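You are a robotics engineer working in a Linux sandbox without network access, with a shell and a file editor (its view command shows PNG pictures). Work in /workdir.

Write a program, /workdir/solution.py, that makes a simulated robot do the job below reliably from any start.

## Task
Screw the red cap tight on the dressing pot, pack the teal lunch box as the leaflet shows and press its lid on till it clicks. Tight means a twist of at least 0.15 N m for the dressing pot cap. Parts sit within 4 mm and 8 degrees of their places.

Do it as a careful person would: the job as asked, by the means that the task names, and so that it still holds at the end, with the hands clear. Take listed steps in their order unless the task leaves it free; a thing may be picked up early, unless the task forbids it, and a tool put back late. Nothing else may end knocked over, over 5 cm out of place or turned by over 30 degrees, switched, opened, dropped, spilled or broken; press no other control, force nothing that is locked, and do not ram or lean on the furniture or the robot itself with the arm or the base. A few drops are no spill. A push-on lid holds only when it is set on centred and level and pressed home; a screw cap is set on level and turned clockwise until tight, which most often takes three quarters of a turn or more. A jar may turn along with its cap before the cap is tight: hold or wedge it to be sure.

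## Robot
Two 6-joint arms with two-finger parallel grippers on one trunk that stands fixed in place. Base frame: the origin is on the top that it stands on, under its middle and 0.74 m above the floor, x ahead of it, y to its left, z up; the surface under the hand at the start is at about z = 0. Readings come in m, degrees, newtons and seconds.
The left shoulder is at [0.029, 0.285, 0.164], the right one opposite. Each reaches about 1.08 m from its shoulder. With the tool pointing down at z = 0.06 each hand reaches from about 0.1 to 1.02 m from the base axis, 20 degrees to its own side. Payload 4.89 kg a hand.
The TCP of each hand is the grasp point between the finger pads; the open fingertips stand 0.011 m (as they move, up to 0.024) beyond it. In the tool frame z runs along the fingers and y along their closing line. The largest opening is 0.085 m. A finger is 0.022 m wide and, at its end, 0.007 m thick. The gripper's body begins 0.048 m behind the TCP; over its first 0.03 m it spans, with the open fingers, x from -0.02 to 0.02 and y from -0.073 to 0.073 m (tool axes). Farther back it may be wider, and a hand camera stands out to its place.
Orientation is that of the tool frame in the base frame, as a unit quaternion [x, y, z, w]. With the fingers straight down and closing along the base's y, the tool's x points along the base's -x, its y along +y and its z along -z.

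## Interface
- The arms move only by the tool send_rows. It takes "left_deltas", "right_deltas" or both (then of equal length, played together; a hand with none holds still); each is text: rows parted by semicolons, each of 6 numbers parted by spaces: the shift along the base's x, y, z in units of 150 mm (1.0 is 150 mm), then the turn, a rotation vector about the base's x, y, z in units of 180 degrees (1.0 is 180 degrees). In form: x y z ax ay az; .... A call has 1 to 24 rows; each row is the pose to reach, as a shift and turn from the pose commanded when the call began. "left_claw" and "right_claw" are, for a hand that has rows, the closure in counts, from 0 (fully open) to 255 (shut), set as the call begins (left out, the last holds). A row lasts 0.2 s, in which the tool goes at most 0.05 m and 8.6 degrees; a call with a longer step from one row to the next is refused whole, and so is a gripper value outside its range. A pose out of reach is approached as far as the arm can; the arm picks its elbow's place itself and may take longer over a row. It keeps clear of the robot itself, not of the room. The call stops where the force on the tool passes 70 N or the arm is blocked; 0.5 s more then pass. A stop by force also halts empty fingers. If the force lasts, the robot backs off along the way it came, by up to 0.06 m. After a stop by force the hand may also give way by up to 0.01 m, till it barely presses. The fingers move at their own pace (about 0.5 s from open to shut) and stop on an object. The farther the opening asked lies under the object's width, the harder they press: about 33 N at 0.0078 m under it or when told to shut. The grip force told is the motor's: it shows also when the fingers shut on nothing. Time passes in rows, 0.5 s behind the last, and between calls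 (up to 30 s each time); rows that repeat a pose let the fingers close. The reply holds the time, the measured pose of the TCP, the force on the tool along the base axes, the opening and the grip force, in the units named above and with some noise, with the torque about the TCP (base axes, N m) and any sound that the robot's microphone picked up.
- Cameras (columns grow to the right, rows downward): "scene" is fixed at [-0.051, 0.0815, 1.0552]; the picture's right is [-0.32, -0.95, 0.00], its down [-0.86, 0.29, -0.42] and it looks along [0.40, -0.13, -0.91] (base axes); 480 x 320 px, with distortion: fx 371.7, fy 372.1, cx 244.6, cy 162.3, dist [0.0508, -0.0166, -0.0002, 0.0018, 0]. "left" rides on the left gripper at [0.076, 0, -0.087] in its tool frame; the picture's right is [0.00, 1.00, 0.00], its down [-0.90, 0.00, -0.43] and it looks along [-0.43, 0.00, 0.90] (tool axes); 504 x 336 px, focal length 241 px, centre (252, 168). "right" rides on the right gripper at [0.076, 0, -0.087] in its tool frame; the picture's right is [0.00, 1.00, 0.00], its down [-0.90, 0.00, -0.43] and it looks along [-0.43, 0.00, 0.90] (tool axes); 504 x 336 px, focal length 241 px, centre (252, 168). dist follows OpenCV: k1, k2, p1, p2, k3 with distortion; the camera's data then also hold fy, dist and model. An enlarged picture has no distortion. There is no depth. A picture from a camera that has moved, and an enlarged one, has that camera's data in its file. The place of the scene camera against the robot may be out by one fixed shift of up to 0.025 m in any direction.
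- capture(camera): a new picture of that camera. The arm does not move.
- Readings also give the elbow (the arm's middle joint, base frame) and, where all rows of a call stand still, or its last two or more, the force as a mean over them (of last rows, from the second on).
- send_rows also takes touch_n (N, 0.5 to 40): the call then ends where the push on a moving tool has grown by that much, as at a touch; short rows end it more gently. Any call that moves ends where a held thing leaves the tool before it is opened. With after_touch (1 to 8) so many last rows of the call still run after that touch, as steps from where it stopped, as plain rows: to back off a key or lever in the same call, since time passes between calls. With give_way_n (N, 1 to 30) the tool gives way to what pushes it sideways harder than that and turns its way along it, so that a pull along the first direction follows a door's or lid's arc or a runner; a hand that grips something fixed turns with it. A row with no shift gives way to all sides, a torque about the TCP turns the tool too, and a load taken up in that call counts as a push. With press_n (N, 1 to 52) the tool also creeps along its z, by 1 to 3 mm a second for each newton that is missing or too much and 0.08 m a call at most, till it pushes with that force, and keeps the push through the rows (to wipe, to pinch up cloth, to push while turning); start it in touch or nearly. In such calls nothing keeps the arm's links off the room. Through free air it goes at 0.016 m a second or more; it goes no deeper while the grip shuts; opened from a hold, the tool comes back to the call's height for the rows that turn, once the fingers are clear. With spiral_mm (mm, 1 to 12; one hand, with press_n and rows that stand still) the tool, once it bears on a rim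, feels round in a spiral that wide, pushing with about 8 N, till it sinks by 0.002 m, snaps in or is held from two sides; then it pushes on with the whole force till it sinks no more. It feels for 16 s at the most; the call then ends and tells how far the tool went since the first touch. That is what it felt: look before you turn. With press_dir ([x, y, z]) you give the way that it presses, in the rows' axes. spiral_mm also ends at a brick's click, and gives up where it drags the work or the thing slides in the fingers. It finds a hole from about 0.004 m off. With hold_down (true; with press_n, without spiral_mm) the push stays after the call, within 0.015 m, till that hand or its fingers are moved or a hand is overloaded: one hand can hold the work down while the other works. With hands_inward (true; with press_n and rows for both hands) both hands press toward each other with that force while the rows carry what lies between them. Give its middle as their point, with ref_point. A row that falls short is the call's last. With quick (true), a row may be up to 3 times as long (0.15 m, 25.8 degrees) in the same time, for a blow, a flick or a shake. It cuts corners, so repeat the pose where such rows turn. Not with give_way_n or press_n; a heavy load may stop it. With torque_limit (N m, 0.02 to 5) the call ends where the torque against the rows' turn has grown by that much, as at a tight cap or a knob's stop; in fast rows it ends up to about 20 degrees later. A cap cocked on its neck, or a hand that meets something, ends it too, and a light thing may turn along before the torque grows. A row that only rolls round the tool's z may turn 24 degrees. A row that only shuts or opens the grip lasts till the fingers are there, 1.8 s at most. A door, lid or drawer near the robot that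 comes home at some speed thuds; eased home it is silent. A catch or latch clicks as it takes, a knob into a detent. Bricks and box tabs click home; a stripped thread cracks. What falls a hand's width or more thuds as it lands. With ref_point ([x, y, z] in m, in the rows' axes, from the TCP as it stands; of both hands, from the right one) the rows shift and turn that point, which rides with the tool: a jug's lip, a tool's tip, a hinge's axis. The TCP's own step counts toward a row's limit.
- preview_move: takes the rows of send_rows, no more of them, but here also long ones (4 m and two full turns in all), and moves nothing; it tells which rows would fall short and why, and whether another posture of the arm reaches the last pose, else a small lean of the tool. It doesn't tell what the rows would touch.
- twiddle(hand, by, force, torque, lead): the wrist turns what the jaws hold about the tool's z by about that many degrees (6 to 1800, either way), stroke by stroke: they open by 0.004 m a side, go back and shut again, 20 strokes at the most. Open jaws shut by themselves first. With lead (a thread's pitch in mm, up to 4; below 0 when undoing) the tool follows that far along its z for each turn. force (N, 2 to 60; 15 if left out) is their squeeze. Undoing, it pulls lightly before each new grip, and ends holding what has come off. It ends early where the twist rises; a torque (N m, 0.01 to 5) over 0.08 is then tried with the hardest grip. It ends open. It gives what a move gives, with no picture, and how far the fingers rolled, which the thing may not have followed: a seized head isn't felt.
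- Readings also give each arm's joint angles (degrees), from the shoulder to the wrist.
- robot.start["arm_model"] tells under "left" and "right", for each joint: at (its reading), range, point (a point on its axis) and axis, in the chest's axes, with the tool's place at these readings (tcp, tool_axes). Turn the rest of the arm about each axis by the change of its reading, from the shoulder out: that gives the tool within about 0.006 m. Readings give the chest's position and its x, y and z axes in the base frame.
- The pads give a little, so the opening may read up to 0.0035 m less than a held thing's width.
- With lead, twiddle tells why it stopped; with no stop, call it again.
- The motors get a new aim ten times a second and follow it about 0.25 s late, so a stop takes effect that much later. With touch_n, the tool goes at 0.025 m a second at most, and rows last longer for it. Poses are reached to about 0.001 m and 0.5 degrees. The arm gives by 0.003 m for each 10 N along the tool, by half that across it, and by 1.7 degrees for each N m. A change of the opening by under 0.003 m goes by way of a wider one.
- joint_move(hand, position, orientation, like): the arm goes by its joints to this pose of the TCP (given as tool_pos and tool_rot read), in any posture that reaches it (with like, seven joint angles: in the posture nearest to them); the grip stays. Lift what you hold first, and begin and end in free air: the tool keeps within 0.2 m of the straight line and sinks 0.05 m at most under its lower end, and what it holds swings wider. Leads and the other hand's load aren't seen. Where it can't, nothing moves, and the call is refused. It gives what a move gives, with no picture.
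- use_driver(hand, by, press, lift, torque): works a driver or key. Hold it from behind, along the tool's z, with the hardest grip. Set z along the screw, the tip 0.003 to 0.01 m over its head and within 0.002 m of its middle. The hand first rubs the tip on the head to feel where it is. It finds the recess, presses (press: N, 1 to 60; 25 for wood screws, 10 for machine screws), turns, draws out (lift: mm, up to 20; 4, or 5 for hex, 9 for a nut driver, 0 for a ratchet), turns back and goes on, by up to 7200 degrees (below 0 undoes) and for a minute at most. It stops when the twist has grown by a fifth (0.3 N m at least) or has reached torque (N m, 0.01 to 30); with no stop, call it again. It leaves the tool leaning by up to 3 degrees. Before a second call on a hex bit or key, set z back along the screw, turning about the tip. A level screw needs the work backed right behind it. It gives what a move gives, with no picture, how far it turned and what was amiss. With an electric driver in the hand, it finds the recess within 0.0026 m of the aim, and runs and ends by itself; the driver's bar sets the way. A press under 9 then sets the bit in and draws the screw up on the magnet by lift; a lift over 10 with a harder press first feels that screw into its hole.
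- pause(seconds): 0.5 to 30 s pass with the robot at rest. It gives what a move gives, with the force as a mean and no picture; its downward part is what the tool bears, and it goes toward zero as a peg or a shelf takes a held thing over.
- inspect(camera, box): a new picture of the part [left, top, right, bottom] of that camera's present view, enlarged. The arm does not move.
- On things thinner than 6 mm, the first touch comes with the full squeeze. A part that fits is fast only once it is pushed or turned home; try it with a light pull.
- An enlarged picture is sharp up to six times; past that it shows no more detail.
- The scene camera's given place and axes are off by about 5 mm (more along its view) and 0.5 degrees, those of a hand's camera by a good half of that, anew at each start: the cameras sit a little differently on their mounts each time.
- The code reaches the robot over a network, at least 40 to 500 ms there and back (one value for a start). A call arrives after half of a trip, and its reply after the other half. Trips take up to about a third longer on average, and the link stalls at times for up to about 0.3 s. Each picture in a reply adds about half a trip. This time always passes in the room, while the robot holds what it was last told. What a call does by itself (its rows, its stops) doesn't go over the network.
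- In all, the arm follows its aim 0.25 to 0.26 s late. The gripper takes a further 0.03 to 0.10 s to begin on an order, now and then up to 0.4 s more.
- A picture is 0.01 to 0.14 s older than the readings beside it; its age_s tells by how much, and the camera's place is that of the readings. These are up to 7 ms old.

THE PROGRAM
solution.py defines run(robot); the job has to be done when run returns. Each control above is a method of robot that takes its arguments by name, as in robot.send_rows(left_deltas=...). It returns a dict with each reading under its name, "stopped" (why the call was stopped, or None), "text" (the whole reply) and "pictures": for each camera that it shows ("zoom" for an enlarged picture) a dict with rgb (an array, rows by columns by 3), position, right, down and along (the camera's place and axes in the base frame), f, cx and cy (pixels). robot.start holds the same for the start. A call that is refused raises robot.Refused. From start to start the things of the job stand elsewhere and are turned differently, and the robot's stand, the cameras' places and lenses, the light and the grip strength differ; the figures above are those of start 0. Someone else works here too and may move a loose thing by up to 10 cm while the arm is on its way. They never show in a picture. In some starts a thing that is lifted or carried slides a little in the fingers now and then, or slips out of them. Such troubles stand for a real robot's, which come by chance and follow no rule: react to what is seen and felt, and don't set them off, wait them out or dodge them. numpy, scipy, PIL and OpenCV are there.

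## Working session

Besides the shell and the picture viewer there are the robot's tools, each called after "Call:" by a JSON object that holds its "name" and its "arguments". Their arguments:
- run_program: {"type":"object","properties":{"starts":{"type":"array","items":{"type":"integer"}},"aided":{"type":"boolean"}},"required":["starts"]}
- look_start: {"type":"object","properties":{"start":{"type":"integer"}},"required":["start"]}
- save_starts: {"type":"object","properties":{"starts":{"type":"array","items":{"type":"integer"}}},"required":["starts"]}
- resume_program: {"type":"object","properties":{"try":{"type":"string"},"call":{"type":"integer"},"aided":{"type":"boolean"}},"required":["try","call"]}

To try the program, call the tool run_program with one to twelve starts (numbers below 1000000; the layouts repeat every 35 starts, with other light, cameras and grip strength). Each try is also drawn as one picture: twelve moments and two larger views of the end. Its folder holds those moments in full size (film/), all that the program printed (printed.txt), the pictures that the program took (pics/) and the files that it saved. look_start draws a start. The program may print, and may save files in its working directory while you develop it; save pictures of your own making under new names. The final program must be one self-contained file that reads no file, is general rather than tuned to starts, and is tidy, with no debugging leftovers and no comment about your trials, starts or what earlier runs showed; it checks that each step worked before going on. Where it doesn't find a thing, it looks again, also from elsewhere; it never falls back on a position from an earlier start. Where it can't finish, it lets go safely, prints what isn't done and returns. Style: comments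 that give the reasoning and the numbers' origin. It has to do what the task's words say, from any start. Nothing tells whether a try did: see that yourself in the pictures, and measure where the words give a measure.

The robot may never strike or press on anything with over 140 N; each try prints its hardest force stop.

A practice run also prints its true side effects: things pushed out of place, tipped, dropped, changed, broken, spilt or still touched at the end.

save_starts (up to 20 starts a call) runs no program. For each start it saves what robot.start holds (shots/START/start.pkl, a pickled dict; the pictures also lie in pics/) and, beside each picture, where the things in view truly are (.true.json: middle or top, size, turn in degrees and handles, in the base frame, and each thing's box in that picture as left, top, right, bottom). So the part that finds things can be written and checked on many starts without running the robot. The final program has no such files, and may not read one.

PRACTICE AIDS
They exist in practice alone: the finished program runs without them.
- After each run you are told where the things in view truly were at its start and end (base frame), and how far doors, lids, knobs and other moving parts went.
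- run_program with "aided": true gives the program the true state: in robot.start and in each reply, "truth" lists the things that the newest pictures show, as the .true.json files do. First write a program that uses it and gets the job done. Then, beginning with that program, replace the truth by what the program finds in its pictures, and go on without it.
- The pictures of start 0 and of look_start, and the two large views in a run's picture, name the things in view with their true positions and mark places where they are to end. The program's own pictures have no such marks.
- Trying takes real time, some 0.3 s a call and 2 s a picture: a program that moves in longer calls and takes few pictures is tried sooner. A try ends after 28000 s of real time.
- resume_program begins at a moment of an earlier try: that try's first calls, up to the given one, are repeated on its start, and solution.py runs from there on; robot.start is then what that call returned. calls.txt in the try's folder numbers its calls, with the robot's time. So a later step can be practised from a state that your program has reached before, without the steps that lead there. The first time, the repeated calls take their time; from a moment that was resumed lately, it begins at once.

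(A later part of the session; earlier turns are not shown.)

```bash
cd /workdir; ls; wc -l src/*; cat src/10_head.py src/20_parts.py src/30_vision.py
```

```text
__pycache__
collect.py
data
dbg.py
dev.py
e1.py
e2.py
e3.py
exp_base.py
final.py
fit0.py
fit1.py
fit2.py
fit3.py
fit4.py
lg.sh
mk.sh
mont.py
off.py
pics
room.py
runs
shots
showc.py
sim.py
solution.py
src
start0
t_box.py
t_cal.py
t_cal2.py
t_col.py
t_edge.py
t_ex.py
t_fit.py
t_kin.py
t_m.py
t_one.py
t_prof.py
t_self.py
t_self2.py
t_shape.py
t_shape2.py
t_show.py
t_side.py
t_spot.py
t_t.py
t_v.py
t_x.py
v
x_explore.py
   91 src/10_head.py
  142 src/20_parts.py
  326 src/30_vision.py
   69 src/35_spot.py
  119 src/40_body.py
   69 src/45_table.py
  286 src/50_hand.py
  157 src/60_search.py
  190 src/70_handle.py
  163 src/80_cap.py
  116 src/90_job.py
 1728 total
"""Cap the dressing pot, pack the teal lunch box as its leaflet shows and click the lid on.

The hand cameras do all the seeing.  Each part is found by its colour, and its pose is measured
by fitting the outline of its known shape to enlarged pictures.  The cells of the box leave about
1 mm of play, so a part is measured once more in the fingers, right over the box, before it goes in.

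Lengths are in metres, angles in degrees and forces in newtons.  A pose is a 4 x 4 matrix, in the
base frame unless said otherwise.
"""
import itertools
from collections import namedtuple
from contextlib import suppress

import cv2
import numpy as np
from scipy import ndimage
from scipy.spatial.transform import Rotation

X, Y, Z = np.eye(3)


class Trouble(Exception):
    """A step did not work; the caller looks again and tries anew."""


class NoWay(Trouble):
    """A hand could not get to where it was sent; another pose may do."""


# ---------------------------------------------------------------------------------------------
# Poses

def shift(vector):
    pose = np.eye(4)
    pose[:3, 3] = vector
    return pose


def turn(rotation_vector):
    pose = np.eye(4)
    pose[:3, :3] = cv2.Rodrigues(np.radians(np.asarray(rotation_vector, float)))[0]
    return pose


def inverse(pose):
    return np.linalg.inv(pose)


def apply(pose, points):
    return np.asarray(points) @ pose[:3, :3].T + pose[:3, 3]


def unit(vector):
    return vector / (np.linalg.norm(vector, axis=-1, keepdims=True) + 1e-12)


def turn_between(start, end):
    """The rotation vector, about the base's axes, that takes one pose's axes to the other's."""
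    return Rotation.from_matrix(end[:3, :3] @ start[:3, :3].T).as_rotvec(degrees=True)


def gap(start, end):
    """How far two poses lie apart: (distance, angle)."""
    return np.linalg.norm(end[:3, 3] - start[:3, 3]), np.linalg.norm(turn_between(start, end))


def angle_between(a, b):
    return np.degrees(np.arccos(np.clip(unit(a) @ unit(b), -1, 1)))


def tilt_of(pose):
    return angle_between(pose[:3, 2], Z)


def yaw_of(pose):
    return np.degrees(np.arctan2(pose[1, 0], pose[0, 0]))


def blend(start, end, share):
    """The pose at a share of the straight way from start to end."""
    pose = turn(turn_between(start, end) * share) @ start
    pose[:3, 3] = start[:3, 3] + (end[:3, 3] - start[:3, 3]) * share
    return pose


def pointing_down(point, yaw, lean=0.0):
    """A tool pose, fingers down.  At yaw 0 they close along y, with the camera on the -x side;
    a lean above 0 swings the gripper's body away from the camera's side."""
    return shift(point) @ turn(Z * yaw) @ turn(Y * (180 + lean))


# ---------------------------------------------------------------------------------------------
# The things on the table.  Each has its origin in the middle of its underside, z up and x along
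# its length.  The sizes were measured in calibrated pictures from many sides.

WALL = 0.003        # the thickness of the walls and dividers


def rounded_block(length, width, bottom, top, corner, bevel=0.001, middle=0.0):
    """Points on a block with round corners and edges; a cylinder if the corners meet."""
    points = []
    steps = 13 if 2 * corner > 0.9 * width else 5
    for quarter, (sx, sy) in enumerate(((1, 1), (-1, 1), (-1, -1), (1, -1))):
        for around, up in itertools.product(np.radians(np.linspace(0, 90, steps) + 90 * quarter),
                                            np.radians([0, 45, 90])):
            radius, rise = corner - bevel + bevel * np.cos(up), bevel * (np.sin(up) - 1)
            x = middle + sx * (length / 2 - corner) + radius * np.cos(around)
            y = sy * (width / 2 - corner) + radius * np.sin(around)
            points += [[x, y, top + rise], [x, y, bottom - rise]]
    return np.array(points)


def cylinder(diameter, bottom, top):
    return rounded_block(diameter, diameter, bottom, top, diameter / 2, 0.0012)


def rim(length, width, height, corner):
    """The four straight stretches of a tub's rim, as (start, end)."""
    x, y = (length - WALL) / 2, (width - WALL) / 2
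    return [line for side in (-1, 1) for line in ([[corner - x, side * y, height], [x - corner, side * y, height]],
                                                  [[side * x, corner - y, height], [side * x, y - corner, height]])]


def ring(diameter, height):
    """A round rim, as short straight stretches."""
    points = [apply(turn(Z * angle), [(diameter - WALL) / 2, 0, height]) for angle in range(0, 361, 15)]
    return list(zip(points, points[1:]))


class Part:
    """A rigid thing as the cameras see it and the fingers take it.

    pieces: (colour, points) of convex pieces whose outline shows against other colours.
    ridges: (start, end) of the tops of thin walls, which show as bright lines.
    turns: in how many turns about z it looks the same; 0 for a round thing.
    trusted_above: lower down, the outline is lost in the table's mirror image.
    pattern: its look from above at pattern_height, as rectangles (weight, length, width, x of
    the middle) laid over each other.  Its colour fills those of positive weight, not the others.
    base: about how high above the table its underside usually lies.
    marked: 1 if its top has a mouth or a print and its underside is blank, -1 for the reverse.
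    topples: rotation vectors to the other ways in which it may come to rest.
    blocks: (low corner, high corner) of what the hands must keep off.
    pinches: (yaw of the tool, width, height of the fingertips, slides along the tool's x); the
    first is the one that it is packed by.
    """

    def __init__(self, name, size, colour, pieces=(), ridges=(), turns=2, trusted_above=-1.0, pattern=None,
                 pattern_height=None, base=0.004, marked=0, topples=(), blocks=None, pinches=()):
        self.name, self.size, self.colour = name, np.array(size), colour
        self.pieces, self.ridges = list(pieces), np.array(ridges, float)
        self.turns, self.trusted_above = turns, trusted_above
        self.pattern = pattern or [(-1, size[0] + 0.03, size[1] + 0.03, 0), (1, size[0], size[1], 0)]
        self.pattern_height, self.base = size[2] / 2 if pattern_height is None else pattern_height, base
        self.marked, self.topples, self.pinches = marked, topples, pinches
        self.middle, self.radius = Z * size[2] / 2, np.linalg.norm(size) / 2
        self.corners = np.array(list(itertools.product((-0.5, 0.5), (-0.5, 0.5), (0, 1)))) * self.size
        self.hull = np.vstack([points for _, points in self.pieces]) if self.pieces else self.corners
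        self.blocks = np.array(blocks or [(self.corners[0], self.corners[-1])])
        radius = min(min(size) / 2, 0.012)
        axes = [np.linspace(-half, half, int(np.ceil(half / 0.016)) + 1) for half in self.size / 2 - radius]
        self.balls = np.array([[*(centre + self.middle), radius] for centre in itertools.product(*axes)])

    def around(self, pose, margin=0.006):
        """The corners of a block that holds the part with a margin."""
        return apply(pose, self.corners + np.sign(self.corners - self.middle) * margin)


BOX = Part('lunch box', (0.200, 0.135, 0.066), 'teal',
           [('teal', rounded_block(0.2003, 0.1353, 0.004, 0.066, 0.006))],
           ridges=[[[-0.09, 0.03725, 0.054], [0.09, 0.03725, 0.054]]], turns=1, trusted_above=0.06,
           pattern=[(-1, 0.224, 0.159, 0), (1, 0.200, 0.135, 0), (0, 0.186, 0.121, 0)], pattern_height=0.066, base=0,
           blocks=[([-0.1, y, 0], [0.1, y + WALL, top]) for y, top in ((-0.0675, 0.066), (0.0358, 0.054), (0.0645, 0.066))]
           + [([x, -0.0675, 0], [x + WALL, end, top])
              for x, end, top in ((-0.1, 0.0675, 0.066), (0.033, 0.036, 0.036), (0.097, 0.0675, 0.066))]
           + [([0.036, -0.016, 0], [0.097, -0.013, 0.036])])
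ICE = Part('ice brick', (0.110, 0.055, 0.016), 'blue',
           [('blue', rounded_block(0.111, 0.0554, 0, 0.016, 0.004, 0.0035))],
           pinches=[(0, 0.055, 0.008, (0, -0.012, 0.012))])
# Cream hardly shows against the white board, so the salad tub is known by its rim and divider.
# It is wider than the fingers open, and is carried by that divider.
SALAD = Part('salad tub', (0.127, 0.097, 0.040), 'bright',
             ridges=rim(0.127, 0.097, 0.040, 0.006) + [[[0, -0.041, 0.040], [0, 0.041, 0.040]]],
             pattern=[(1, 0.129, 0.099, 0)] + [(weight, 0.056 - inset, 0.088 - inset, x) for x in (-0.031, 0.031)
                                               for weight, inset in ((-1, 0), (0, 0.016))], pattern_height=0.040, base=0.006,
             pinches=[(90, 0.004, 0.025, (0,))])
POT = Part('dressing pot', (0.042, 0.042, 0.056), 'yellow',
           [('yellow', cylinder(0.042, 0, 0.0475)), ('yellow', cylinder(0.037, 0.040, 0.056))], turns=0,
           ridges=ring(0.038, 0.056), topples=[Y * 90, Y * 180], pinches=[(0, 0.042, 0.022, (0,))])
CAP = Part('cap', (0.044, 0.044, 0.014), 'red', [('red', cylinder(0.0444, 0, 0.014))], turns=0,
           pinches=[(0, 0.044, 0.003, (0,))])
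CAP_SEAT = 0.047        # height of the tight cap's lower edge on the pot
CAPPED_POT = Part('capped dressing pot', (0.044, 0.044, CAP_SEAT + 0.014), 'red',
                  [('yellow', cylinder(0.042, 0, CAP_SEAT)), ('red', cylinder(0.0444, CAP_SEAT, CAP_SEAT + 0.014))],
                  turns=0, pattern_height=0.048, topples=[Y * 90, Y * 180],
                  pinches=[(0, 0.044, CAP_SEAT + 0.003, (0,)), (0, 0.042, 0.018, (0,))])
CHICKPEAS = Part('chickpea tub', (0.058, 0.046, 0.056), 'orange',
                 [('orange', np.vstack([rounded_block(0.0538, 0.0414, 0, 0.004, 0.005, 0.002),
                                        rounded_block(0.0584, 0.0462, 0.052, 0.057, 0.005, 0.002)]))],
                 ridges=rim(0.0586, 0.0464, 0.057, 0.004), marked=1, topples=[X * 90, Y * 90, Y * 180],
                 pinches=[(0, 0.046, 0.046, (0,)), (0, 0.044, 0.022, (0,)), (90, 0.056, 0.022, (0,))])
FORK = Part('fork', (0.145, 0.022, 0.008), 'green',
            [('green', rounded_block(0.104, 0.012, 0, 0.008, 0.002, 0.002, middle=-0.0205)),
             ('green', rounded_block(0.046, 0.022, 0, 0.008, 0.002, 0.002, middle=0.0495))], turns=1,
            pattern=[(-1, 0.165, 0.040, 0), (1, 0.145, 0.014, 0), (1, 0.046, 0.022, 0.0495)], base=0.016,
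            pinches=[(0, 0.012, 0.002, (0, -0.01, 0.01))])
LID_TOP = 0.014
LID = Part('lid', (0.208, 0.142, 0.036), 'teal',
           [('teal', rounded_block(0.208, 0.1428, 0, LID_TOP, 0.009, 0.0035)),
            ('handle', rounded_block(0.070, 0.0156, LID_TOP - 0.002, 0.0368, 0.0038, 0.0038))],
           pattern=[(-1, 0.232, 0.166, 0), (1, 0.208, 0.142, 0), (-12, 0.070, 0.016, 0)], pattern_height=0.016, base=0.008,
           blocks=[([-0.104, -0.071, 0], [0.104, 0.071, LID_TOP]), ([-0.035, -0.008, 0], [0.035, 0.008, 0.036])],
           pinches=[(0, 0.016, 0.017, (0,))])

# Two boards lie under the parts; on the white one the fork lies on rests twice as high.
BOARD_TOP = 0.008
GREY_BOARD = Part('grey board', (0.260, 0.240, BOARD_TOP), 'grey')
WHITE_BOARD = Part('white board', (0.260, 0.200, BOARD_TOP), 'grey')
BOARDS = (GREY_BOARD, WHITE_BOARD)
# The leaflet stands across the far side and leans back; its origin is the middle of its foot.
LEAFLET = Part('leaflet', (0.006, 0.420, 0.320), 'grey', pattern_height=0.003, base=0,
               pattern=[(-1, 0.07, 0.49, 0), (1, 0.035, 0.425, 0.0175)],
               blocks=[([-0.01, -0.22, 0], [0.05, 0.22, 0.33])])
LEAFLET_LEAN = 33

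# The leaflet's steps in their order: each part's place in the box (x, y, z of its underside).
# The fork's tines point to +x.
PLACES = {ICE: (-0.032, -0.0145, 0.004), SALAD: (-0.032, -0.0144, 0.020), CAPPED_POT: (0.0666, 0.0114, 0.004),
          CHICKPEAS: (0.0665, -0.04025, 0.004), FORK: (0, 0.0516, 0.046), LID: (0, 0, 0.056)}
# The cells have no room for the fingers.  Their tips stop at these heights, where the knuckles or
# the tips themselves are just above a wall, and the part slides the rest of the way.
LOWEST_TIPS = {ICE: 0.027, SALAD: 0, CAPPED_POT: 0.0555, CHICKPEAS: 0.067, FORK: 0.067}


# ---------------------------------------------------------------------------------------------
# Seeing

PICTURE_SIZE = np.array([504, 336])
FOCAL_LENGTH = 240.9
# The stated place of a hand camera in the tool frame; its axes are right, down and along.
CAMERA = np.array([[0, -0.9027, -0.4303, 0.076], [1, 0, 0, 0], [0, -0.4303, 0.9027, -0.087], [0, 0, 0, 1]])
# A line of sight 12 degrees above the picture's middle passes well clear of the fingers.
SIGHT = CAMERA[:3, :3] @ [0, -np.sin(np.radians(12)), np.cos(np.radians(12))]

# Each camera's colour cast is taken out by bringing the table's wood to this mix of red, green
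# and blue.  Wood then has a hue of about 33 degrees and a saturation under 0.55.
WOOD = np.array([1.23, 1.0, 0.71], np.float32)
# colour: the least saturation at each of some hues.  Light from the wood pulls the hue of a shaded
# side toward the wood's own, and takes the saturation out of blue.
COLOURS = {'red': {-16: 0.42, 8: 0.42, 19: 0.64}, 'orange': {13: 0.58, 26: 0.58, 31: 0.63},
           'yellow': {37: 0.66, 46: 0.55, 68: 0.55}, 'green': {70: 0.33, 126: 0.33},
           'teal': {147: 0.24, 185: 0.24, 200: 0.30}, 'blue': {203: 0.30, 212: 0.22, 240: 0.18}}


def ramp(values, middle, width):
    return np.clip((values - middle) / width + 0.5, 0, 1)


def colour_share(rgb, colour):
    """From 0 to 1: how surely each pixel has the colour."""
    if colour == 'handle':
        return 1 - colour_share(rgb, 'teal')
    hue, saturation, value = np.moveaxis(cv2.cvtColor(rgb, cv2.COLOR_RGB2HSV), -1, 0)
    if colour == 'bright':      # cream stands out most in blue
        light = np.log(rgb[..., 2] + 10)
        return ramp(light - cv2.GaussianBlur(light, (0, 0), 6), 0, 0.8)
    if colour == 'grey':        # here wood counts against it, and other colours may lie on top
        wood = ramp(14 - np.abs(hue - 32), 0, 4) * ramp(saturation, 0.31, 0.06)
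        return (1 + ramp(-saturation, -0.28, 0.08) - wood) / 2
    hue, hues = (hue + 60) % 360 - 60, list(COLOURS[colour])
    least = np.interp(hue, hues, list(COLOURS[colour].values())).astype(np.float32)
    if colour == 'yellow':      # in bright light its red and green are cut off, and it turns pale
< truncated lines 336-367 >
...at was cut off stays white
        links = np.vstack([MAST] + [arm_foot_balls(h.side) for h in (hand, hand.other)]
                          + [h.balls(h.pose[None], bare=True)[0] for h in (hand, hand.other)])
        self.links = links[np.linalg.norm(links[:, :3] - self.stated[:3, 3], axis=1) > links[:, 3] + 0.02]
        self.things = {part: pose for part, pose in hand.cell.table.poses.items() if part not in BOARDS}
        self.things.update({h.load: h.pose @ h.load_pose for h in (hand, hand.other) if h.load})

    @property
    def camera(self):
        return self.stated @ self.hand.mount

    def project(self, points):
        local = apply(inverse(self.camera), points)
        return local[..., :2] / np.maximum(local[..., 2:], 1e-3) * self.focal + self.centre

    def pixel_size(self, points):
        return apply(inverse(self.camera), points)[..., 2] / self.focal

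    def shows(self, points, border=3):
        """Whether points lie in the picture and not behind a part of the robot."""
        pixels = self.project(points)
        inside = ((pixels > border) & (pixels < PICTURE_SIZE - 1 - border)).all(-1)
        rays, links = points[inside] - self.camera[:3, 3], self.links[:, :3] - self.camera[:3, 3]
        length = np.linalg.norm(rays, axis=1, keepdims=True)
        along = np.clip((rays / length) @ links.T, 0, length)
        squares = (links ** 2).sum(1) - 2 * along * ((rays / length) @ links.T) + along ** 2
        inside[inside] = (squares > (self.links[:, 3] + 0.0015) ** 2).all(1)
        return inside

    def crosses(self, things, points, reach=1.0):
        """Whether the lines of sight to points, lengthened by a factor, pass through known things."""
        crossed = np.zeros(len(points), bool)
        for part in things:
            to_part = inverse(self.things[part])
            eye = apply(to_part, self.camera[:3, 3])
            bounds = (part.blocks[:, :, None] - eye) / (apply(to_part, points) - eye + 1e-12)
            enter, leave = bounds.min(1).max(-1), bounds.max(1).min(-1)
            crossed |= ((enter < leave) & (enter < reach) & (leave > 0)).any(0)
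        return crossed

    def sample(self, pixels, image=None):
        pixels = pixels.clip(-10, 1000).astype(np.float32)
        return cv2.remap(self.rgb if image is None else image, pixels[..., 0], pixels[..., 1],
                         cv2.INTER_LINEAR, borderMode=cv2.BORDER_REPLICATE)


def outline_points(view, part, pose):
    """For each piece: its colour, points on its outline (part frame) and the outward directions."""
    hulls = []
    for _, points in part.pieces:
        pixels = view.project(apply(pose, points))
        order = cv2.convexHull(pixels.astype(np.float32), returnPoints=False)[:, 0]
        hulls.append((points[order], pixels[order]))
    for (colour, _), (points, pixels) in zip(part.pieces, hulls):
        sides = np.roll(pixels, -1, 0) - pixels
        ends = np.append(0, np.cumsum(np.linalg.norm(sides, axis=1)))
        spots = np.linspace(0, ends[-1], int(np.clip(ends[-1] / 4, 16, 120)), endpoint=False)
        side = np.searchsorted(ends, spots, side='right') - 1
        share = ((spots - ends[side]) / np.diff(ends)[side])[:, None]
        spots = points[side] * (1 - share) + np.roll(points, -1, 0)[side] * share
        outward = unit(sides[side][:, ::-1] * [1, -1])
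        keep = spots[:, 2] > part.trusted_above
        for (other_colour, _), (_, other) in zip(part.pieces, hulls):
            if other is not pixels and colour != 'handle' and other_colour != 'handle':
                keep &= [cv2.pointPolygonTest(other.astype(np.float32), tuple(pixel), True) < -1
                         for pixel in view.project(apply(pose, spots))]
        yield colour, spots[keep], outward[keep]


def find_steps(view, colour, pixels, outward, size, reach):
    """Along each outward line, where the colour ends: (offset in pixels, whether it was found)."""
    glint = int(np.clip(0.005 / size, 3, 16))       # samples, of half a pixel, in 2.5 mm
    count = 2 * int(np.ceil(reach))
    offsets = np.arange(-count - 8 - glint, count + 9 + glint) / 2
    lines = view.sample(pixels[:, None] + offsets[:, None] * outward[:, None])
    shares = colour_share(lines, colour)
    if colour != 'handle':
        # A rounded edge glints white; a thin bright line right beyond the colour belongs to it.
        light = np.log(lines[..., 2] + 10)
        thin = light - ndimage.grey_opening(light, (1, 2 * glint + 1))
        behind = ndimage.maximum_filter1d(shares, glint + 1, origin=glint // 2)
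        shares = np.maximum(shares, np.minimum(ramp(thin, 0.12, 0.1), behind))
    lines, total, offsets = lines[:, glint:-glint], np.cumsum(shares[:, glint:-glint], axis=1), offsets[glint:-glint]
    step = (2 * total[:, 8:-8] - total[:, :-16] - total[:, 16:]) / 8
    best = (step * (1 - 0.3 * (offsets[8:-8] / (reach + 1)) ** 2)).argmax(1)
    rows = np.arange(len(best))
    # The edge lies at the steepest change of colour close to that step.
    slope = np.linalg.norm(lines[:, 2:] - lines[:, :-2], axis=2)[rows[:, None], best[:, None] + np.arange(3, 13)]
    weight = (slope - 0.6 * slope.max(1, keepdims=True)).clip(0) + 1e-6
    return offsets[best + 4] + 0.5 * (weight @ np.arange(10)) / weight.sum(1), step[rows, best] > 0.4


def find_ridges(view, pixels, across, half_width, reach):
    """Along each line, the middle of a bright stripe: (offset in pixels, its contrast)."""
    fine = 4        # samples in half a stripe
    step = np.maximum(half_width, 0.9)[:, None] / fine
    count = int(np.ceil(reach / np.median(step))) + 1
    offsets = np.arange(-count - 2 * fine, count + 2 * fine + 1) * step
    lines = np.mean([view.sample(pixels[:, None] + offsets[..., None] * across[:, None]
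                                 + slide * across[:, None, ::-1] * [1, -1]) for slide in (-2, 0, 2)], axis=0)
    light = np.log(lines[..., 1] + 2 * lines[..., 2] + 30)
    stripe = np.concatenate([-np.ones(fine), [0], np.ones(2 * fine - 1) * 2 * fine / (2 * fine - 1), [0], -np.ones(fine)])[1:-1]
    stripe -= stripe.mean()
    contrast = ndimage.correlate1d(light, stripe / stripe.clip(0).sum(), axis=1)[:, 2 * fine:-2 * fine]
    best = (contrast * (1 - 0.4 * np.linspace(-1, 1, 2 * count + 1) ** 2))[:, 1:-1].argmax(1) + 1
    before, peak, after = (contrast[np.arange(len(best)), best + k] for k in (-1, 0, 1))
    between = np.clip((after - before) / (4 * peak - 2 * before - 2 * after + 1e-9), -1, 1)
    return (best - count + between) * step[:, 0], peak


def find_edges(view, part, pose, reach):
    """Match the part's outline and ridges to the picture, within reach of where they should be.

    Returns the matched points (part frame), for each the plane through the camera on which the
    picture puts it (camera frame, scaled to give distances in pixels), and how many were tried."""
    lines = list(outline_points(view, part, pose))
    if len(part.ridges) and angle_between(view.camera[:3, 3] - apply(pose, part.ridges[0, 0]), pose[:3, 2]) < 65:
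        points, across = [], []
        for start, end in part.ridges:
            count = int(np.ceil(np.linalg.norm(end - start) / min(0.004, part.radius / 14)))
            points.append(start + (end - start) * (np.arange(count)[:, None] + 0.5) / count)
            along = np.diff(view.project(apply(pose, [start, end])), axis=0)
            across.append(np.repeat(unit(along[:, ::-1] * [1, -1]), count, axis=0))
        lines.append((None, np.vstack(points), np.vstack(across)))
    matched, planes, tried = [np.zeros((0, 3))], [np.zeros((0, 3))], 0
    for colour, points, directions in lines:
        shown = view.shows(apply(pose, points)) & ~view.crosses(view.things.keys() - {part}, apply(pose, points))
        if not shown.any():
            continue
        points, directions = points[shown], directions[shown]
        pixels, size = view.project(apply(pose, points)), view.pixel_size(apply(pose, points))
        pixel_reach = np.clip(reach / np.median(size), 2, 60)
        if colour is None:
            offsets, contrast = find_ridges(view, pixels, directions, WALL / 2 / size, pixel_reach)
            found = contrast > 0.06
        else:
            offsets, found = find_steps(view, colour, pixels, directions, np.median(size), pixel_reach)
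        edge = ((pixels - view.centre) * directions).sum(1) + offsets
        matched.append(points[found])
        planes.append((np.column_stack([directions, -edge / view.focal]) / size[:, None])[found])
        tried += len(points)
    return np.vstack(matched), np.vstack(planes), tried


def nudge(six):
    """A small move: a shift, then a rotation vector in radians."""
    return shift(six[:3]) @ turn(np.degrees(six[3:]))


def spreads(x, y, z, about_x, about_y, about_z):
    return np.append([x, y, z], np.radians([about_x, about_y, about_z]))


# How far a fit may be expected to move a part from the first guess.
FREE = spreads(0.03, 0.03, 0.02, 15, 15, 20)
ON_THE_TABLE = spreads(0.03, 0.03, 1e-5, 0.002, 0.002, 20)
LAST_LOOK = spreads(0.003, 0.003, 1e-4, 0.1, 0.1, 2)
IN_THE_FINGERS = spreads(0.004, 0.0005, 0.004, 0.7, 5, 0.7)     # tool axes; the flat pads fix three
MOUNT = spreads(0.004, 0.004, 0.004, 0.4, 0.4, 0.4)
FAR_REACH = (0.016, 0.012, 0.007, 0.004, 0.002, 0.0012)
NEAR_REACH = (0.006, 0.003, 0.0015, 0.0012)


class Fit:
    """The pose at which a part best matches some views, by robust least squares.

    spread tells how far it may differ from the guess, about the anchor (the part's middle if left
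    out).  With a hand given, the place of that hand's camera is solved for too.  shares tells for
    each view what share of the edges in sight were found where the pose puts them."""

    def __init__(self, part, views, guess, spread=FREE, reaches=FAR_REACH, anchor=None, hand=None):
        anchor = guess @ shift(part.middle) if anchor is None else anchor
        stiffness = 1 / np.append(spread, MOUNT) ** 2
        moved = np.zeros(12)
        self.part, self.pose = part, guess
        for reach in reaches:
            edges = [find_edges(view, part, self.pose, reach) for view in views]
            for _ in range(4):
                normal, pull = np.diag(stiffness), -stiffness * moved
                for view, (points, planes, _) in zip(views, edges):
                    slopes, misses = self.misses(view, points, planes, anchor @ shift(moved[:3]))
                    slopes[:, 6:] *= view.hand is hand
                    tolerance = max(0.6, 0.25 * reach / view.pixel_size(self.pose[:3, 3]))
                    # Neighbouring edge points share their errors, so each counts as good to 3 pixels.
                    weighted = slopes / (1 + (misses / tolerance) ** 2)[:, None] ** 1.5 / 3 ** 2
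                    normal, pull = normal + weighted.T @ slopes, pull - weighted.T @ misses
                change = np.linalg.solve(normal, pull)
                pivot = anchor @ shift(moved[:3])
                self.pose = pivot @ nudge(change[:6]) @ inverse(pivot) @ self.pose
                moved += change
                if hand is not None:
                    hand.mount = hand.mount @ nudge(change[6:])
        self.doubt = np.sqrt(np.diag(np.linalg.inv(normal)))[:6]
        self.hits = np.array([(np.abs(self.misses(view, points, planes, anchor)[1])
                               < max(1.0, 0.0008 / view.pixel_size(self.pose[:3, 3]))).sum()
                              for view, (points, planes, _) in zip(views, edges)])
        self.tried = np.array([tried for _, _, tried in edges])
        self.shares = self.hits / np.maximum(self.tried, 20)
        self.share = self.hits.sum() / max(self.tried.sum(), 20)

    def misses(self, view, points, planes, pivot):
        """By how many pixels each point misses its edge, and how that changes with the unknowns."""
        world = apply(self.pose, points)
        in_camera, in_pivot = apply(inverse(view.camera), world), apply(inverse(pivot), world)
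        normals = planes @ view.camera[:3, :3].T @ pivot[:3, :3]
        slopes = np.hstack([normals, np.cross(in_pivot, normals), -planes, -np.cross(in_camera, planes)])
        return slopes, (planes * in_camera).sum(1)


def looks_wrong(part, pose, views):
    """Whether a view shows a blank face where the pose has the marked one, or the reverse."""
    patch = np.stack(np.meshgrid(*[np.linspace(-0.28, 0.28, 40)] * 2, [0.0]), -1).reshape(-1, 3) * min(part.size[:2])
    for view, side in itertools.product(views, (1, -1) if part.marked else ()):
        points = apply(pose, patch + part.middle * (1 + side))
        if (angle_between(view.camera[:3, 3] - points[0], side * pose[:3, 2]) < 60 and view.shows(points).all()
                and not view.crosses(view.things.keys() - {part}, points).any()):
            light = np.log(view.sample(view.project(points).reshape(40, 40, 2)).sum(-1) + 20)
            grain = np.std(light - cv2.GaussianBlur(light, (0, 0), 6))
            if (grain > 0.05) != (side == part.marked):
                return True
    return False


def lowest(part, pose):
    return apply(pose, part.hull)[:, 2].min()


def best_fit(part, views, middle, yaw):
    """Fit a part whose middle and yaw are roughly known, in whichever way it has come to rest."""
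    def merit(fit):     # nothing sinks into the table, and things mostly stand upright
        return (fit.share - 0.3 * looks_wrong(part, fit.pose, views) - 0.1 * round(tilt_of(fit.pose) / 90)
                - 40 * max(0, -0.001 - lowest(part, fit.pose)))

    def fits(rest, yaws):
        return [Fit(part, views, shift(middle) @ turn(Z * angle) @ turn(rest) @ shift(-part.middle), spread)
                for angle in yaws]

    # The slim fork shows little of a roll about its length, and cannot rest so.
    spread = FREE / [1, 1, 1, 30 if part is FORK else 1, 1, 1]
    # A nearly square blot tells little about the yaw.
    upright = [0] if not part.turns else yaw + np.arange(0, 360 / part.turns, 180 if part.size[0] > 0.1 else 45)
    best = max(fits(0 * Z, upright), key=merit)
    for rest in part.topples:
        if merit(best) < 0.75:
            best = max([best] + fits(rest, np.arange(0, 360, 45) if abs(rest).max() == 90 else upright), key=merit)
    best = Fit(part, views, best.pose, spread)
    # Tilt and height are the least sure.  Across a board's edge a small part leans by 10 degrees
    # or more, and the lid by 3; if it leans less, it simply lies flat on something.
    if tilt_of(best.pose) < np.degrees(0.7 * BOARD_TOP / part.size[0]):
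        level = turn(Z * yaw_of(best.pose))
        level[:3, 3] = apply(best.pose, part.middle) - part.middle
        height = np.round(level[2, 3] / BOARD_TOP) * BOARD_TOP
        if abs(height - level[2, 3]) < 0.003 and 0 <= height <= 2 * BOARD_TOP:
            flat = Fit(part, views, shift(Z * (height - level[2, 3])) @ level, ON_THE_TABLE, NEAR_REACH)
            flat.shares, flat.share, flat.doubt = best.shares, best.share, best.doubt
            return flat
    return best
```

```bash
cd /workdir; cat src/35_spot.py src/40_body.py src/45_table.py
```

```text
CELL = 0.0025       # of the maps of the table that are searched
WHOLE_TABLE = ([0.32, 0.0], [0.36, 0.70])


def colour_map(views, colour, points, covers):
    """The colour's share at a level grid of points; its mean share where no view shows them."""
    total, count = np.zeros(points.shape[:2], np.float32), np.zeros(points.shape[:2], np.float32)
    coarse = points[2::4, 2::4].reshape(-1, 3)
    for view in views:
        shown = view.shows(coarse) & ~view.crosses(view.things.keys() & covers, coarse, np.inf)
        shown = np.kron(shown.reshape(len(points) // 4, -1), np.ones((4, 4), np.float32))
        total += shown * view.sample(view.project(points), colour_share(view.rgb, colour))
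        count += shown
    return (total - count * total.sum() / max(count.sum(), 1)) / np.maximum(count, 1)


def spot(part, views, area=WHOLE_TABLE, yaws=None):
    """Where, with its middle in an area (middle, half sizes), the part's pattern best matches the
    views: three times (score up to 1, level pose)."""
    reach = int(max(np.hypot(length + 2 * abs(x), width) for _, length, width, x in part.pattern) / 2 / CELL) + 1
    counts = (np.array(area[1]) / CELL + reach).astype(int) // 2 * 2 + 2
    height = part.base + part.pattern_height
    grid = np.stack(np.meshgrid(*[np.arange(-n, n) * CELL for n in counts], indexing='ij'), -1)
    # The leaflet has pictures of all the parts, and the box and its lid are of one colour.
    covers = ({LEAFLET, BOX, LID} if part.colour == 'teal' else {LEAFLET}) - {part}
    shares = colour_map(views, part.colour, np.insert(grid + area[0], 2, height, axis=2), covers)
    if yaws is None:
        yaws = np.arange(0, 360 / part.turns, 6 if part.size[0] > 0.1 else 15) if part.turns else [0]
    offsets = np.stack(np.meshgrid(*[np.arange(-reach, reach + 1) * CELL] * 2, indexing='ij'), -1)
    scores = []
    for yaw in yaws:
        local = offsets @ turn(Z * yaw)[:2, :2]
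        weights = np.zeros(local.shape[:2])
        for weight, length, width, x in part.pattern:
            inside = ramp((np.array([length, width]) / 2 - np.abs(local - [x, 0])).min(-1), 0, CELL)
            weights += inside * (weight - weights)
        weights /= np.where(weights > 0, weights.clip(0).sum(), (-weights).clip(0).sum())
        scores.append(cv2.filter2D(shares, -1, weights, borderType=cv2.BORDER_CONSTANT))
    best, turned = np.max(scores, 0), np.argmax(scores, 0)
    best[(np.abs(grid) > area[1]).any(-1)] = -1
    found = []
    for _ in range(3):
        cell = np.unravel_index(best.argmax(), best.shape)
        found.append((best[cell], shift([*(grid[cell] + area[0]), part.base]) @ turn(Z * yaws[turned[cell]])))
        best[np.linalg.norm(grid - grid[cell], axis=-1) < 0.05] = -1
    return found


def blot_middle(view, part, point):
    """The middle of the coloured blot that a tall part makes round a point, at that point's height."""
    rows, columns = np.indices(view.rgb.shape[:2])
    near = np.hypot(*(np.stack([columns, rows]) - view.project(point)[:, None, None])) < 1.6 * part.radius / view.pixel_size(point)
    mask = near & (np.max([colour_share(view.rgb, colour) for colour, _ in part.pieces], 0) > 0.5)
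    labels, count = ndimage.label(ndimage.binary_dilation(ndimage.binary_opening(mask), iterations=2))
    if not count:
        return point
    blot = np.argwhere(labels == 1 + np.bincount(labels.ravel())[1:].argmax())[:, ::-1]
    moments = cv2.moments(cv2.convexHull(blot.astype(np.int32)))
    ray = view.camera[:3, :3] @ np.append((np.array([moments['m10'], moments['m01']]) / moments['m00'] - view.centre) / view.focal, 1)
    return view.camera[:3, 3] + ray * (point[2] - view.camera[2, 3]) / ray[2]


def meeting_point(views, points):
    """The point nearest to the lines of sight from each view through its point."""
    eyes = [view.camera[:3, 3] for view in views]
    across = [np.eye(3) - np.outer(unit(point - eye), unit(point - eye)) for point, eye in zip(points, eyes)]
    return np.linalg.solve(sum(across), sum(plane @ eye for plane, eye in zip(across, eyes)))


# ---------------------------------------------------------------------------------------------
# The robot's body: joint angles for a tool pose, and balls that fill its links

# Link sizes from robot.start["arm_model"].  The left arm is the mirror image of the right one.
ARM_FOOT = np.array([0.06, -0.42, 0.0])
SHOULDER_HEIGHT, UPPER_ARM, FOREARM, WRIST_LINK, WRIST_TO_TCP = 0.164, 0.425, 0.392, 0.100, 0.242
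UPPER_ARM_OFFSET, FOREARM_OFFSET, WRIST_OFFSET = 0.138, 0.007, 0.134
# The joints' ranges, less a few degrees; joint 5 also keeps off its singular ends, and the
# elbow off the stretched arm.
JOINT_LOW = np.array([-165, -90, 14, -60, 20, -170])
JOINT_HIGH = np.array([165, 107, 160, 268, 160, 170])
MIRROR = {'right': np.array([1.0, 1.0, 1.0]), 'left': np.array([1.0, -1.0, 1.0])}
FULL_OPENING = 0.085


def chain(start, end, radius, count):
    """Balls (x, y, z, radius) in a row; the ends may be arrays of points."""
    start, end = np.broadcast_arrays(np.asarray(start, float), np.asarray(end, float))
    share = np.linspace(0, 1, count)[:, None]
    centres = start[..., None, :] * (1 - share) + end[..., None, :] * share
    return np.concatenate([centres, np.full(centres.shape[:-1] + (1,), radius)], -1)


# The camera mast between the arms (foot, bracket, pole, head), triangulated from scene pictures.
MAST = np.vstack([chain([0, 0, 0.02], [0, 0, 0.07], 0.052, 2),
                  chain([0.05, 0, 0.11], [-0.1, 0, 0.11], 0.032, 6),
                  chain([0, 0, 0.12], [-0.167, 0, 0.77], 0.022, 22),
                  chain([-0.15, -0.04, 0.87], [-0.15, 0.04, 0.87], 0.08, 2)])


def arm_foot_balls(side):
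    foot = ARM_FOOT * MIRROR[side]
    return np.vstack([chain(foot, foot, 0.078, 1), chain(foot + Z * 0.05, foot + Z * 0.18, 0.064, 4)])


def fingertip(opening):
    """How far the fingertips stand beyond the TCP.  Each finger swings on a 57.5 mm link, which
    gives the stated 11 mm when open and 24 mm when nearly shut."""
    return 0.011 - 0.044 + np.sqrt(0.0575 ** 2 - (opening / 2 - 0.0057) ** 2)


def gripper_balls(opening):
    """The gripper and its camera in the tool frame, from the stated sizes."""
    half, tip = opening / 2, fingertip(opening)
    balls = [chain([0, 0, -0.14], [0, 0, -0.09], 0.041, 3),
             chain([0.05, 0, -0.105], [0.08, 0, -0.1], 0.028, 2)]
    for s in (-1, 1):
        # Each finger: (depth behind the tip, distance out from the pad's face, radius).
        for depth, out, radius in ((0.004, 0.0035, 0.004), (0.012, 0.004, 0.0045),
                                   (0.022, 0.006, 0.007), (0.035, 0.010, 0.011)):
            reach = 0.011 - radius
            balls.append(chain([-reach, s * (half + out), tip - depth],
                               [reach, s * (half + out), tip - depth], radius, 3 if reach > 0.005 else 2))
        balls.append(chain([0, s * (half + 0.017), tip - 0.053],
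                           [0, s * (half / 2 + 0.03), tip - 0.095], 0.017, 3))
    return np.vstack(balls)


def place_balls(poses, balls):
    """Balls given in the tool frame, at each of the tool's poses."""
    centres = np.einsum('nij,bj->nbi', poses[:, :3, :3], balls[:, :3]) + poses[:, None, :3, 3]
    return np.concatenate([centres, np.broadcast_to(balls[:, 3:], centres.shape[:2] + (1,))], -1)


def solve_arm(side, poses):
    """Closed-form joint angles of the elbow-up posture that the arms start in, for an array of
    tool poses.  Returns (angles, in reach, balls of the upper arm, balls of forearm and wrist)."""
    mirror = MIRROR[side]
    tool_x, tool_z = poses[:, :3, 0] * mirror, poses[:, :3, 2] * mirror
    wrist = poses[:, :3, 3] * mirror - WRIST_TO_TCP * tool_z
    from_foot = wrist - ARM_FOOT
    radius = np.hypot(from_foot[:, 0], from_foot[:, 1])
    pan = (np.arctan2(from_foot[:, 1], from_foot[:, 0])
           - np.arcsin(np.clip(WRIST_OFFSET / (radius + 1e-9), 0, 1)))
    ahead = np.stack([np.cos(pan), np.sin(pan), 0 * pan], 1)
    inward = np.cross(Z, ahead)
    link = unit(np.cross(tool_z, inward))
    wrist_root = wrist - WRIST_LINK * link
    out, up = ((wrist_root - ARM_FOOT) * ahead).sum(1), wrist_root[:, 2] - SHOULDER_HEIGHT
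    bend = np.arccos(np.clip((out ** 2 + up ** 2 - UPPER_ARM ** 2 - FOREARM ** 2)
                             / (2 * UPPER_ARM * FOREARM), -1, 1))
    lift = np.arctan2(out, up) - np.arctan2(FOREARM * np.sin(bend), UPPER_ARM + FOREARM * np.cos(bend))
    pitch = lift + bend + np.arctan2(link[:, 2], (link * ahead).sum(1))
    swing = np.arccos(np.clip((tool_z * inward).sum(1), -1, 1))
    roll = np.arctan2(-(tool_x * np.cross(tool_z, link)).sum(1), -(tool_x * link).sum(1))
    angles = np.degrees(np.stack([pan, lift, bend, pitch, swing, roll], 1))
    in_reach = (radius > WRIST_OFFSET + 0.02) & ((angles > JOINT_LOW) & (angles < JOINT_HIGH)).all(1)

    hub = ARM_FOOT + Z * SHOULDER_HEIGHT
    rise = UPPER_ARM * (np.sin(lift)[:, None] * ahead + np.cos(lift)[:, None] * Z)
    shoulder = hub + UPPER_ARM_OFFSET * inward
    elbow = hub + rise + FOREARM_OFFSET * inward
    forearm_end = wrist_root - (WRIST_OFFSET - FOREARM_OFFSET) * inward
    upper = np.concatenate([chain(hub + 0.06 * inward, shoulder + 0.015 * inward, 0.063, 3),
                            chain(shoulder, shoulder + rise, 0.054, 10),
                            chain(shoulder + rise + 0.015 * inward, elbow, 0.062, 4)], 1)
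    lower = np.concatenate([chain(elbow, forearm_end, 0.044, 10)[:, 2:],
                            chain(forearm_end - 0.02 * inward, wrist_root, 0.045, 4),
                            chain(wrist_root - 0.02 * link, wrist, 0.045, 4),
                            chain(wrist - 0.02 * tool_z, wrist + 0.08 * tool_z, 0.044, 4)], 1)
    mirror = np.append(mirror, 1)
    return angles, in_reach, upper * mirror, lower * mirror


def ball_gap(a, b):
    """For each pose, the least air between two sets of balls."""
    b = b if b.ndim == 3 else b[None]
    squares = ((a[..., :3] ** 2).sum(-1)[:, :, None] + (b[..., :3] ** 2).sum(-1)[:, None]
               - 2 * a[..., :3] @ b[..., :3].transpose(0, 2, 1))
    return (np.sqrt(np.maximum(squares, 0)) - a[:, :, None, 3] - b[:, None, :, 3]).min((1, 2))


def block_gap(balls, pose, half_size):
    """For each pose, the least air between balls and a block with its middle at the given pose."""
    beyond = np.abs(apply(inverse(pose), balls[..., :3])) - half_size
    distance = np.linalg.norm(np.maximum(beyond, 0), axis=-1) + np.minimum(beyond.max(-1), 0)
    return (distance - balls[..., 3]).min(-1)


# ---------------------------------------------------------------------------------------------
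# What is known of the table

CLUTTER = 0.066     # no loose thing stands higher than the box; the hands travel above this


class Table:
    """The poses of the things as last seen."""

    def __init__(self):
        self.poses = {}
        self.packed = []

    def place_of(self, part, pose=None):
        """A part's place in the box; of its look-alike turns, the one nearest to a pose (its own)."""
        place = self.poses[BOX] @ shift(PLACES[part])
        yaw = yaw_of(inverse(place) @ (self.poses[part] if pose is None else pose))
        return place @ turn(Z * (np.round(yaw * part.turns / 360) * 360 / part.turns if part.turns else yaw))

    def move_box(self, pose):
        for part in self.packed:
            self.poses[part] = pose @ inverse(self.poses[BOX]) @ self.poses[part]
        self.poses[BOX] = pose

    @property
    def leaflet_foot(self):
        """The leaflet marks the table's middle.  Until it is found, the room counts as small."""
        return self.poses[LEAFLET][:3, 3] if LEAFLET in self.poses else np.array([0.46, -0.1, 0])

    def wall_gap(self, balls):
        """The window is 0.23 m behind the leaflet's foot, and a wall 0.64 m to its left."""
        x, y, _ = self.leaflet_foot
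        return (np.minimum(x + 0.23 - balls[..., 0], y + 0.64 - balls[..., 1]) - balls[..., 3]).min(-1)

    def thing_gap(self, balls, skip=(), floor=CLUTTER):
        """For each pose, the least air between the balls and the things, or a floor at some height."""
        gaps = (balls[..., 2] - balls[..., 3]).min(-1) - floor
        for part, pose in self.poses.items():
            if part not in skip and (floor < CLUTTER or apply(pose, part.corners)[:, 2].max() > CLUTTER + 0.002):
                for low, high in part.blocks:
                    gaps = np.minimum(gaps, block_gap(balls, pose @ shift((low + high) / 2), (high - low) / 2))
        return gaps

    def free_places(self, part, hand, rest):
        """Flat, free places where the part can rest in the given way and the hand has ample room:
        their poses, and a cost for each that grows as they get tight."""
        x, y, _ = self.leaflet_foot
        spots = np.array(list(itertools.product(np.arange(0.1, x - 0.07, 0.02), y + np.arange(-0.5, 0.51, 0.02), [0.0])))
        reach = np.linalg.norm(spots - hand.foot, axis=1)
        spots = spots[(reach > 0.3) & (reach < 0.62) & (np.linalg.norm(spots, axis=1) > 0.22)]
        lying = rest @ shift(-part.middle)
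        lying[2, 3] -= apply(lying, part.hull)[:, 2].min()
        poses = np.array([turn(Z * yaw) @ lying for yaw in range(0, 360, 30)])[None].repeat(len(spots), 0)
        poses[..., :3, 3] += spots[:, None]
        poses = poses.reshape(-1, 4, 4)
        outline = place_balls(poses, np.insert(part.corners, 3, 0, axis=1))
        # A place lies either well off the boards or well within the grey one.
        inside = np.abs(apply(inverse(self.poses[GREY_BOARD]), outline[..., :3])[..., :2])
        on_board = (inside < GREY_BOARD.size[:2] / 2 - 0.012).all((1, 2))
        poses[on_board, 2, 3] += BOARD_TOP
        balls = place_balls(poses, part.balls)
        flattened = balls * [1, 1, 0, 1]
        edge = np.min([block_gap(flattened, self.poses[board], board.size / 2) for board in BOARDS], 0)
        air = np.minimum(self.thing_gap(balls, (part, *BOARDS), -1),
                         block_gap(flattened, self.poses[BOX], BOX.size / 2))
        good = (air > 0.012) & (on_board | (edge > 0.014))
        return poses[good], 100 * (0.06 - air[good]).clip(0)
```

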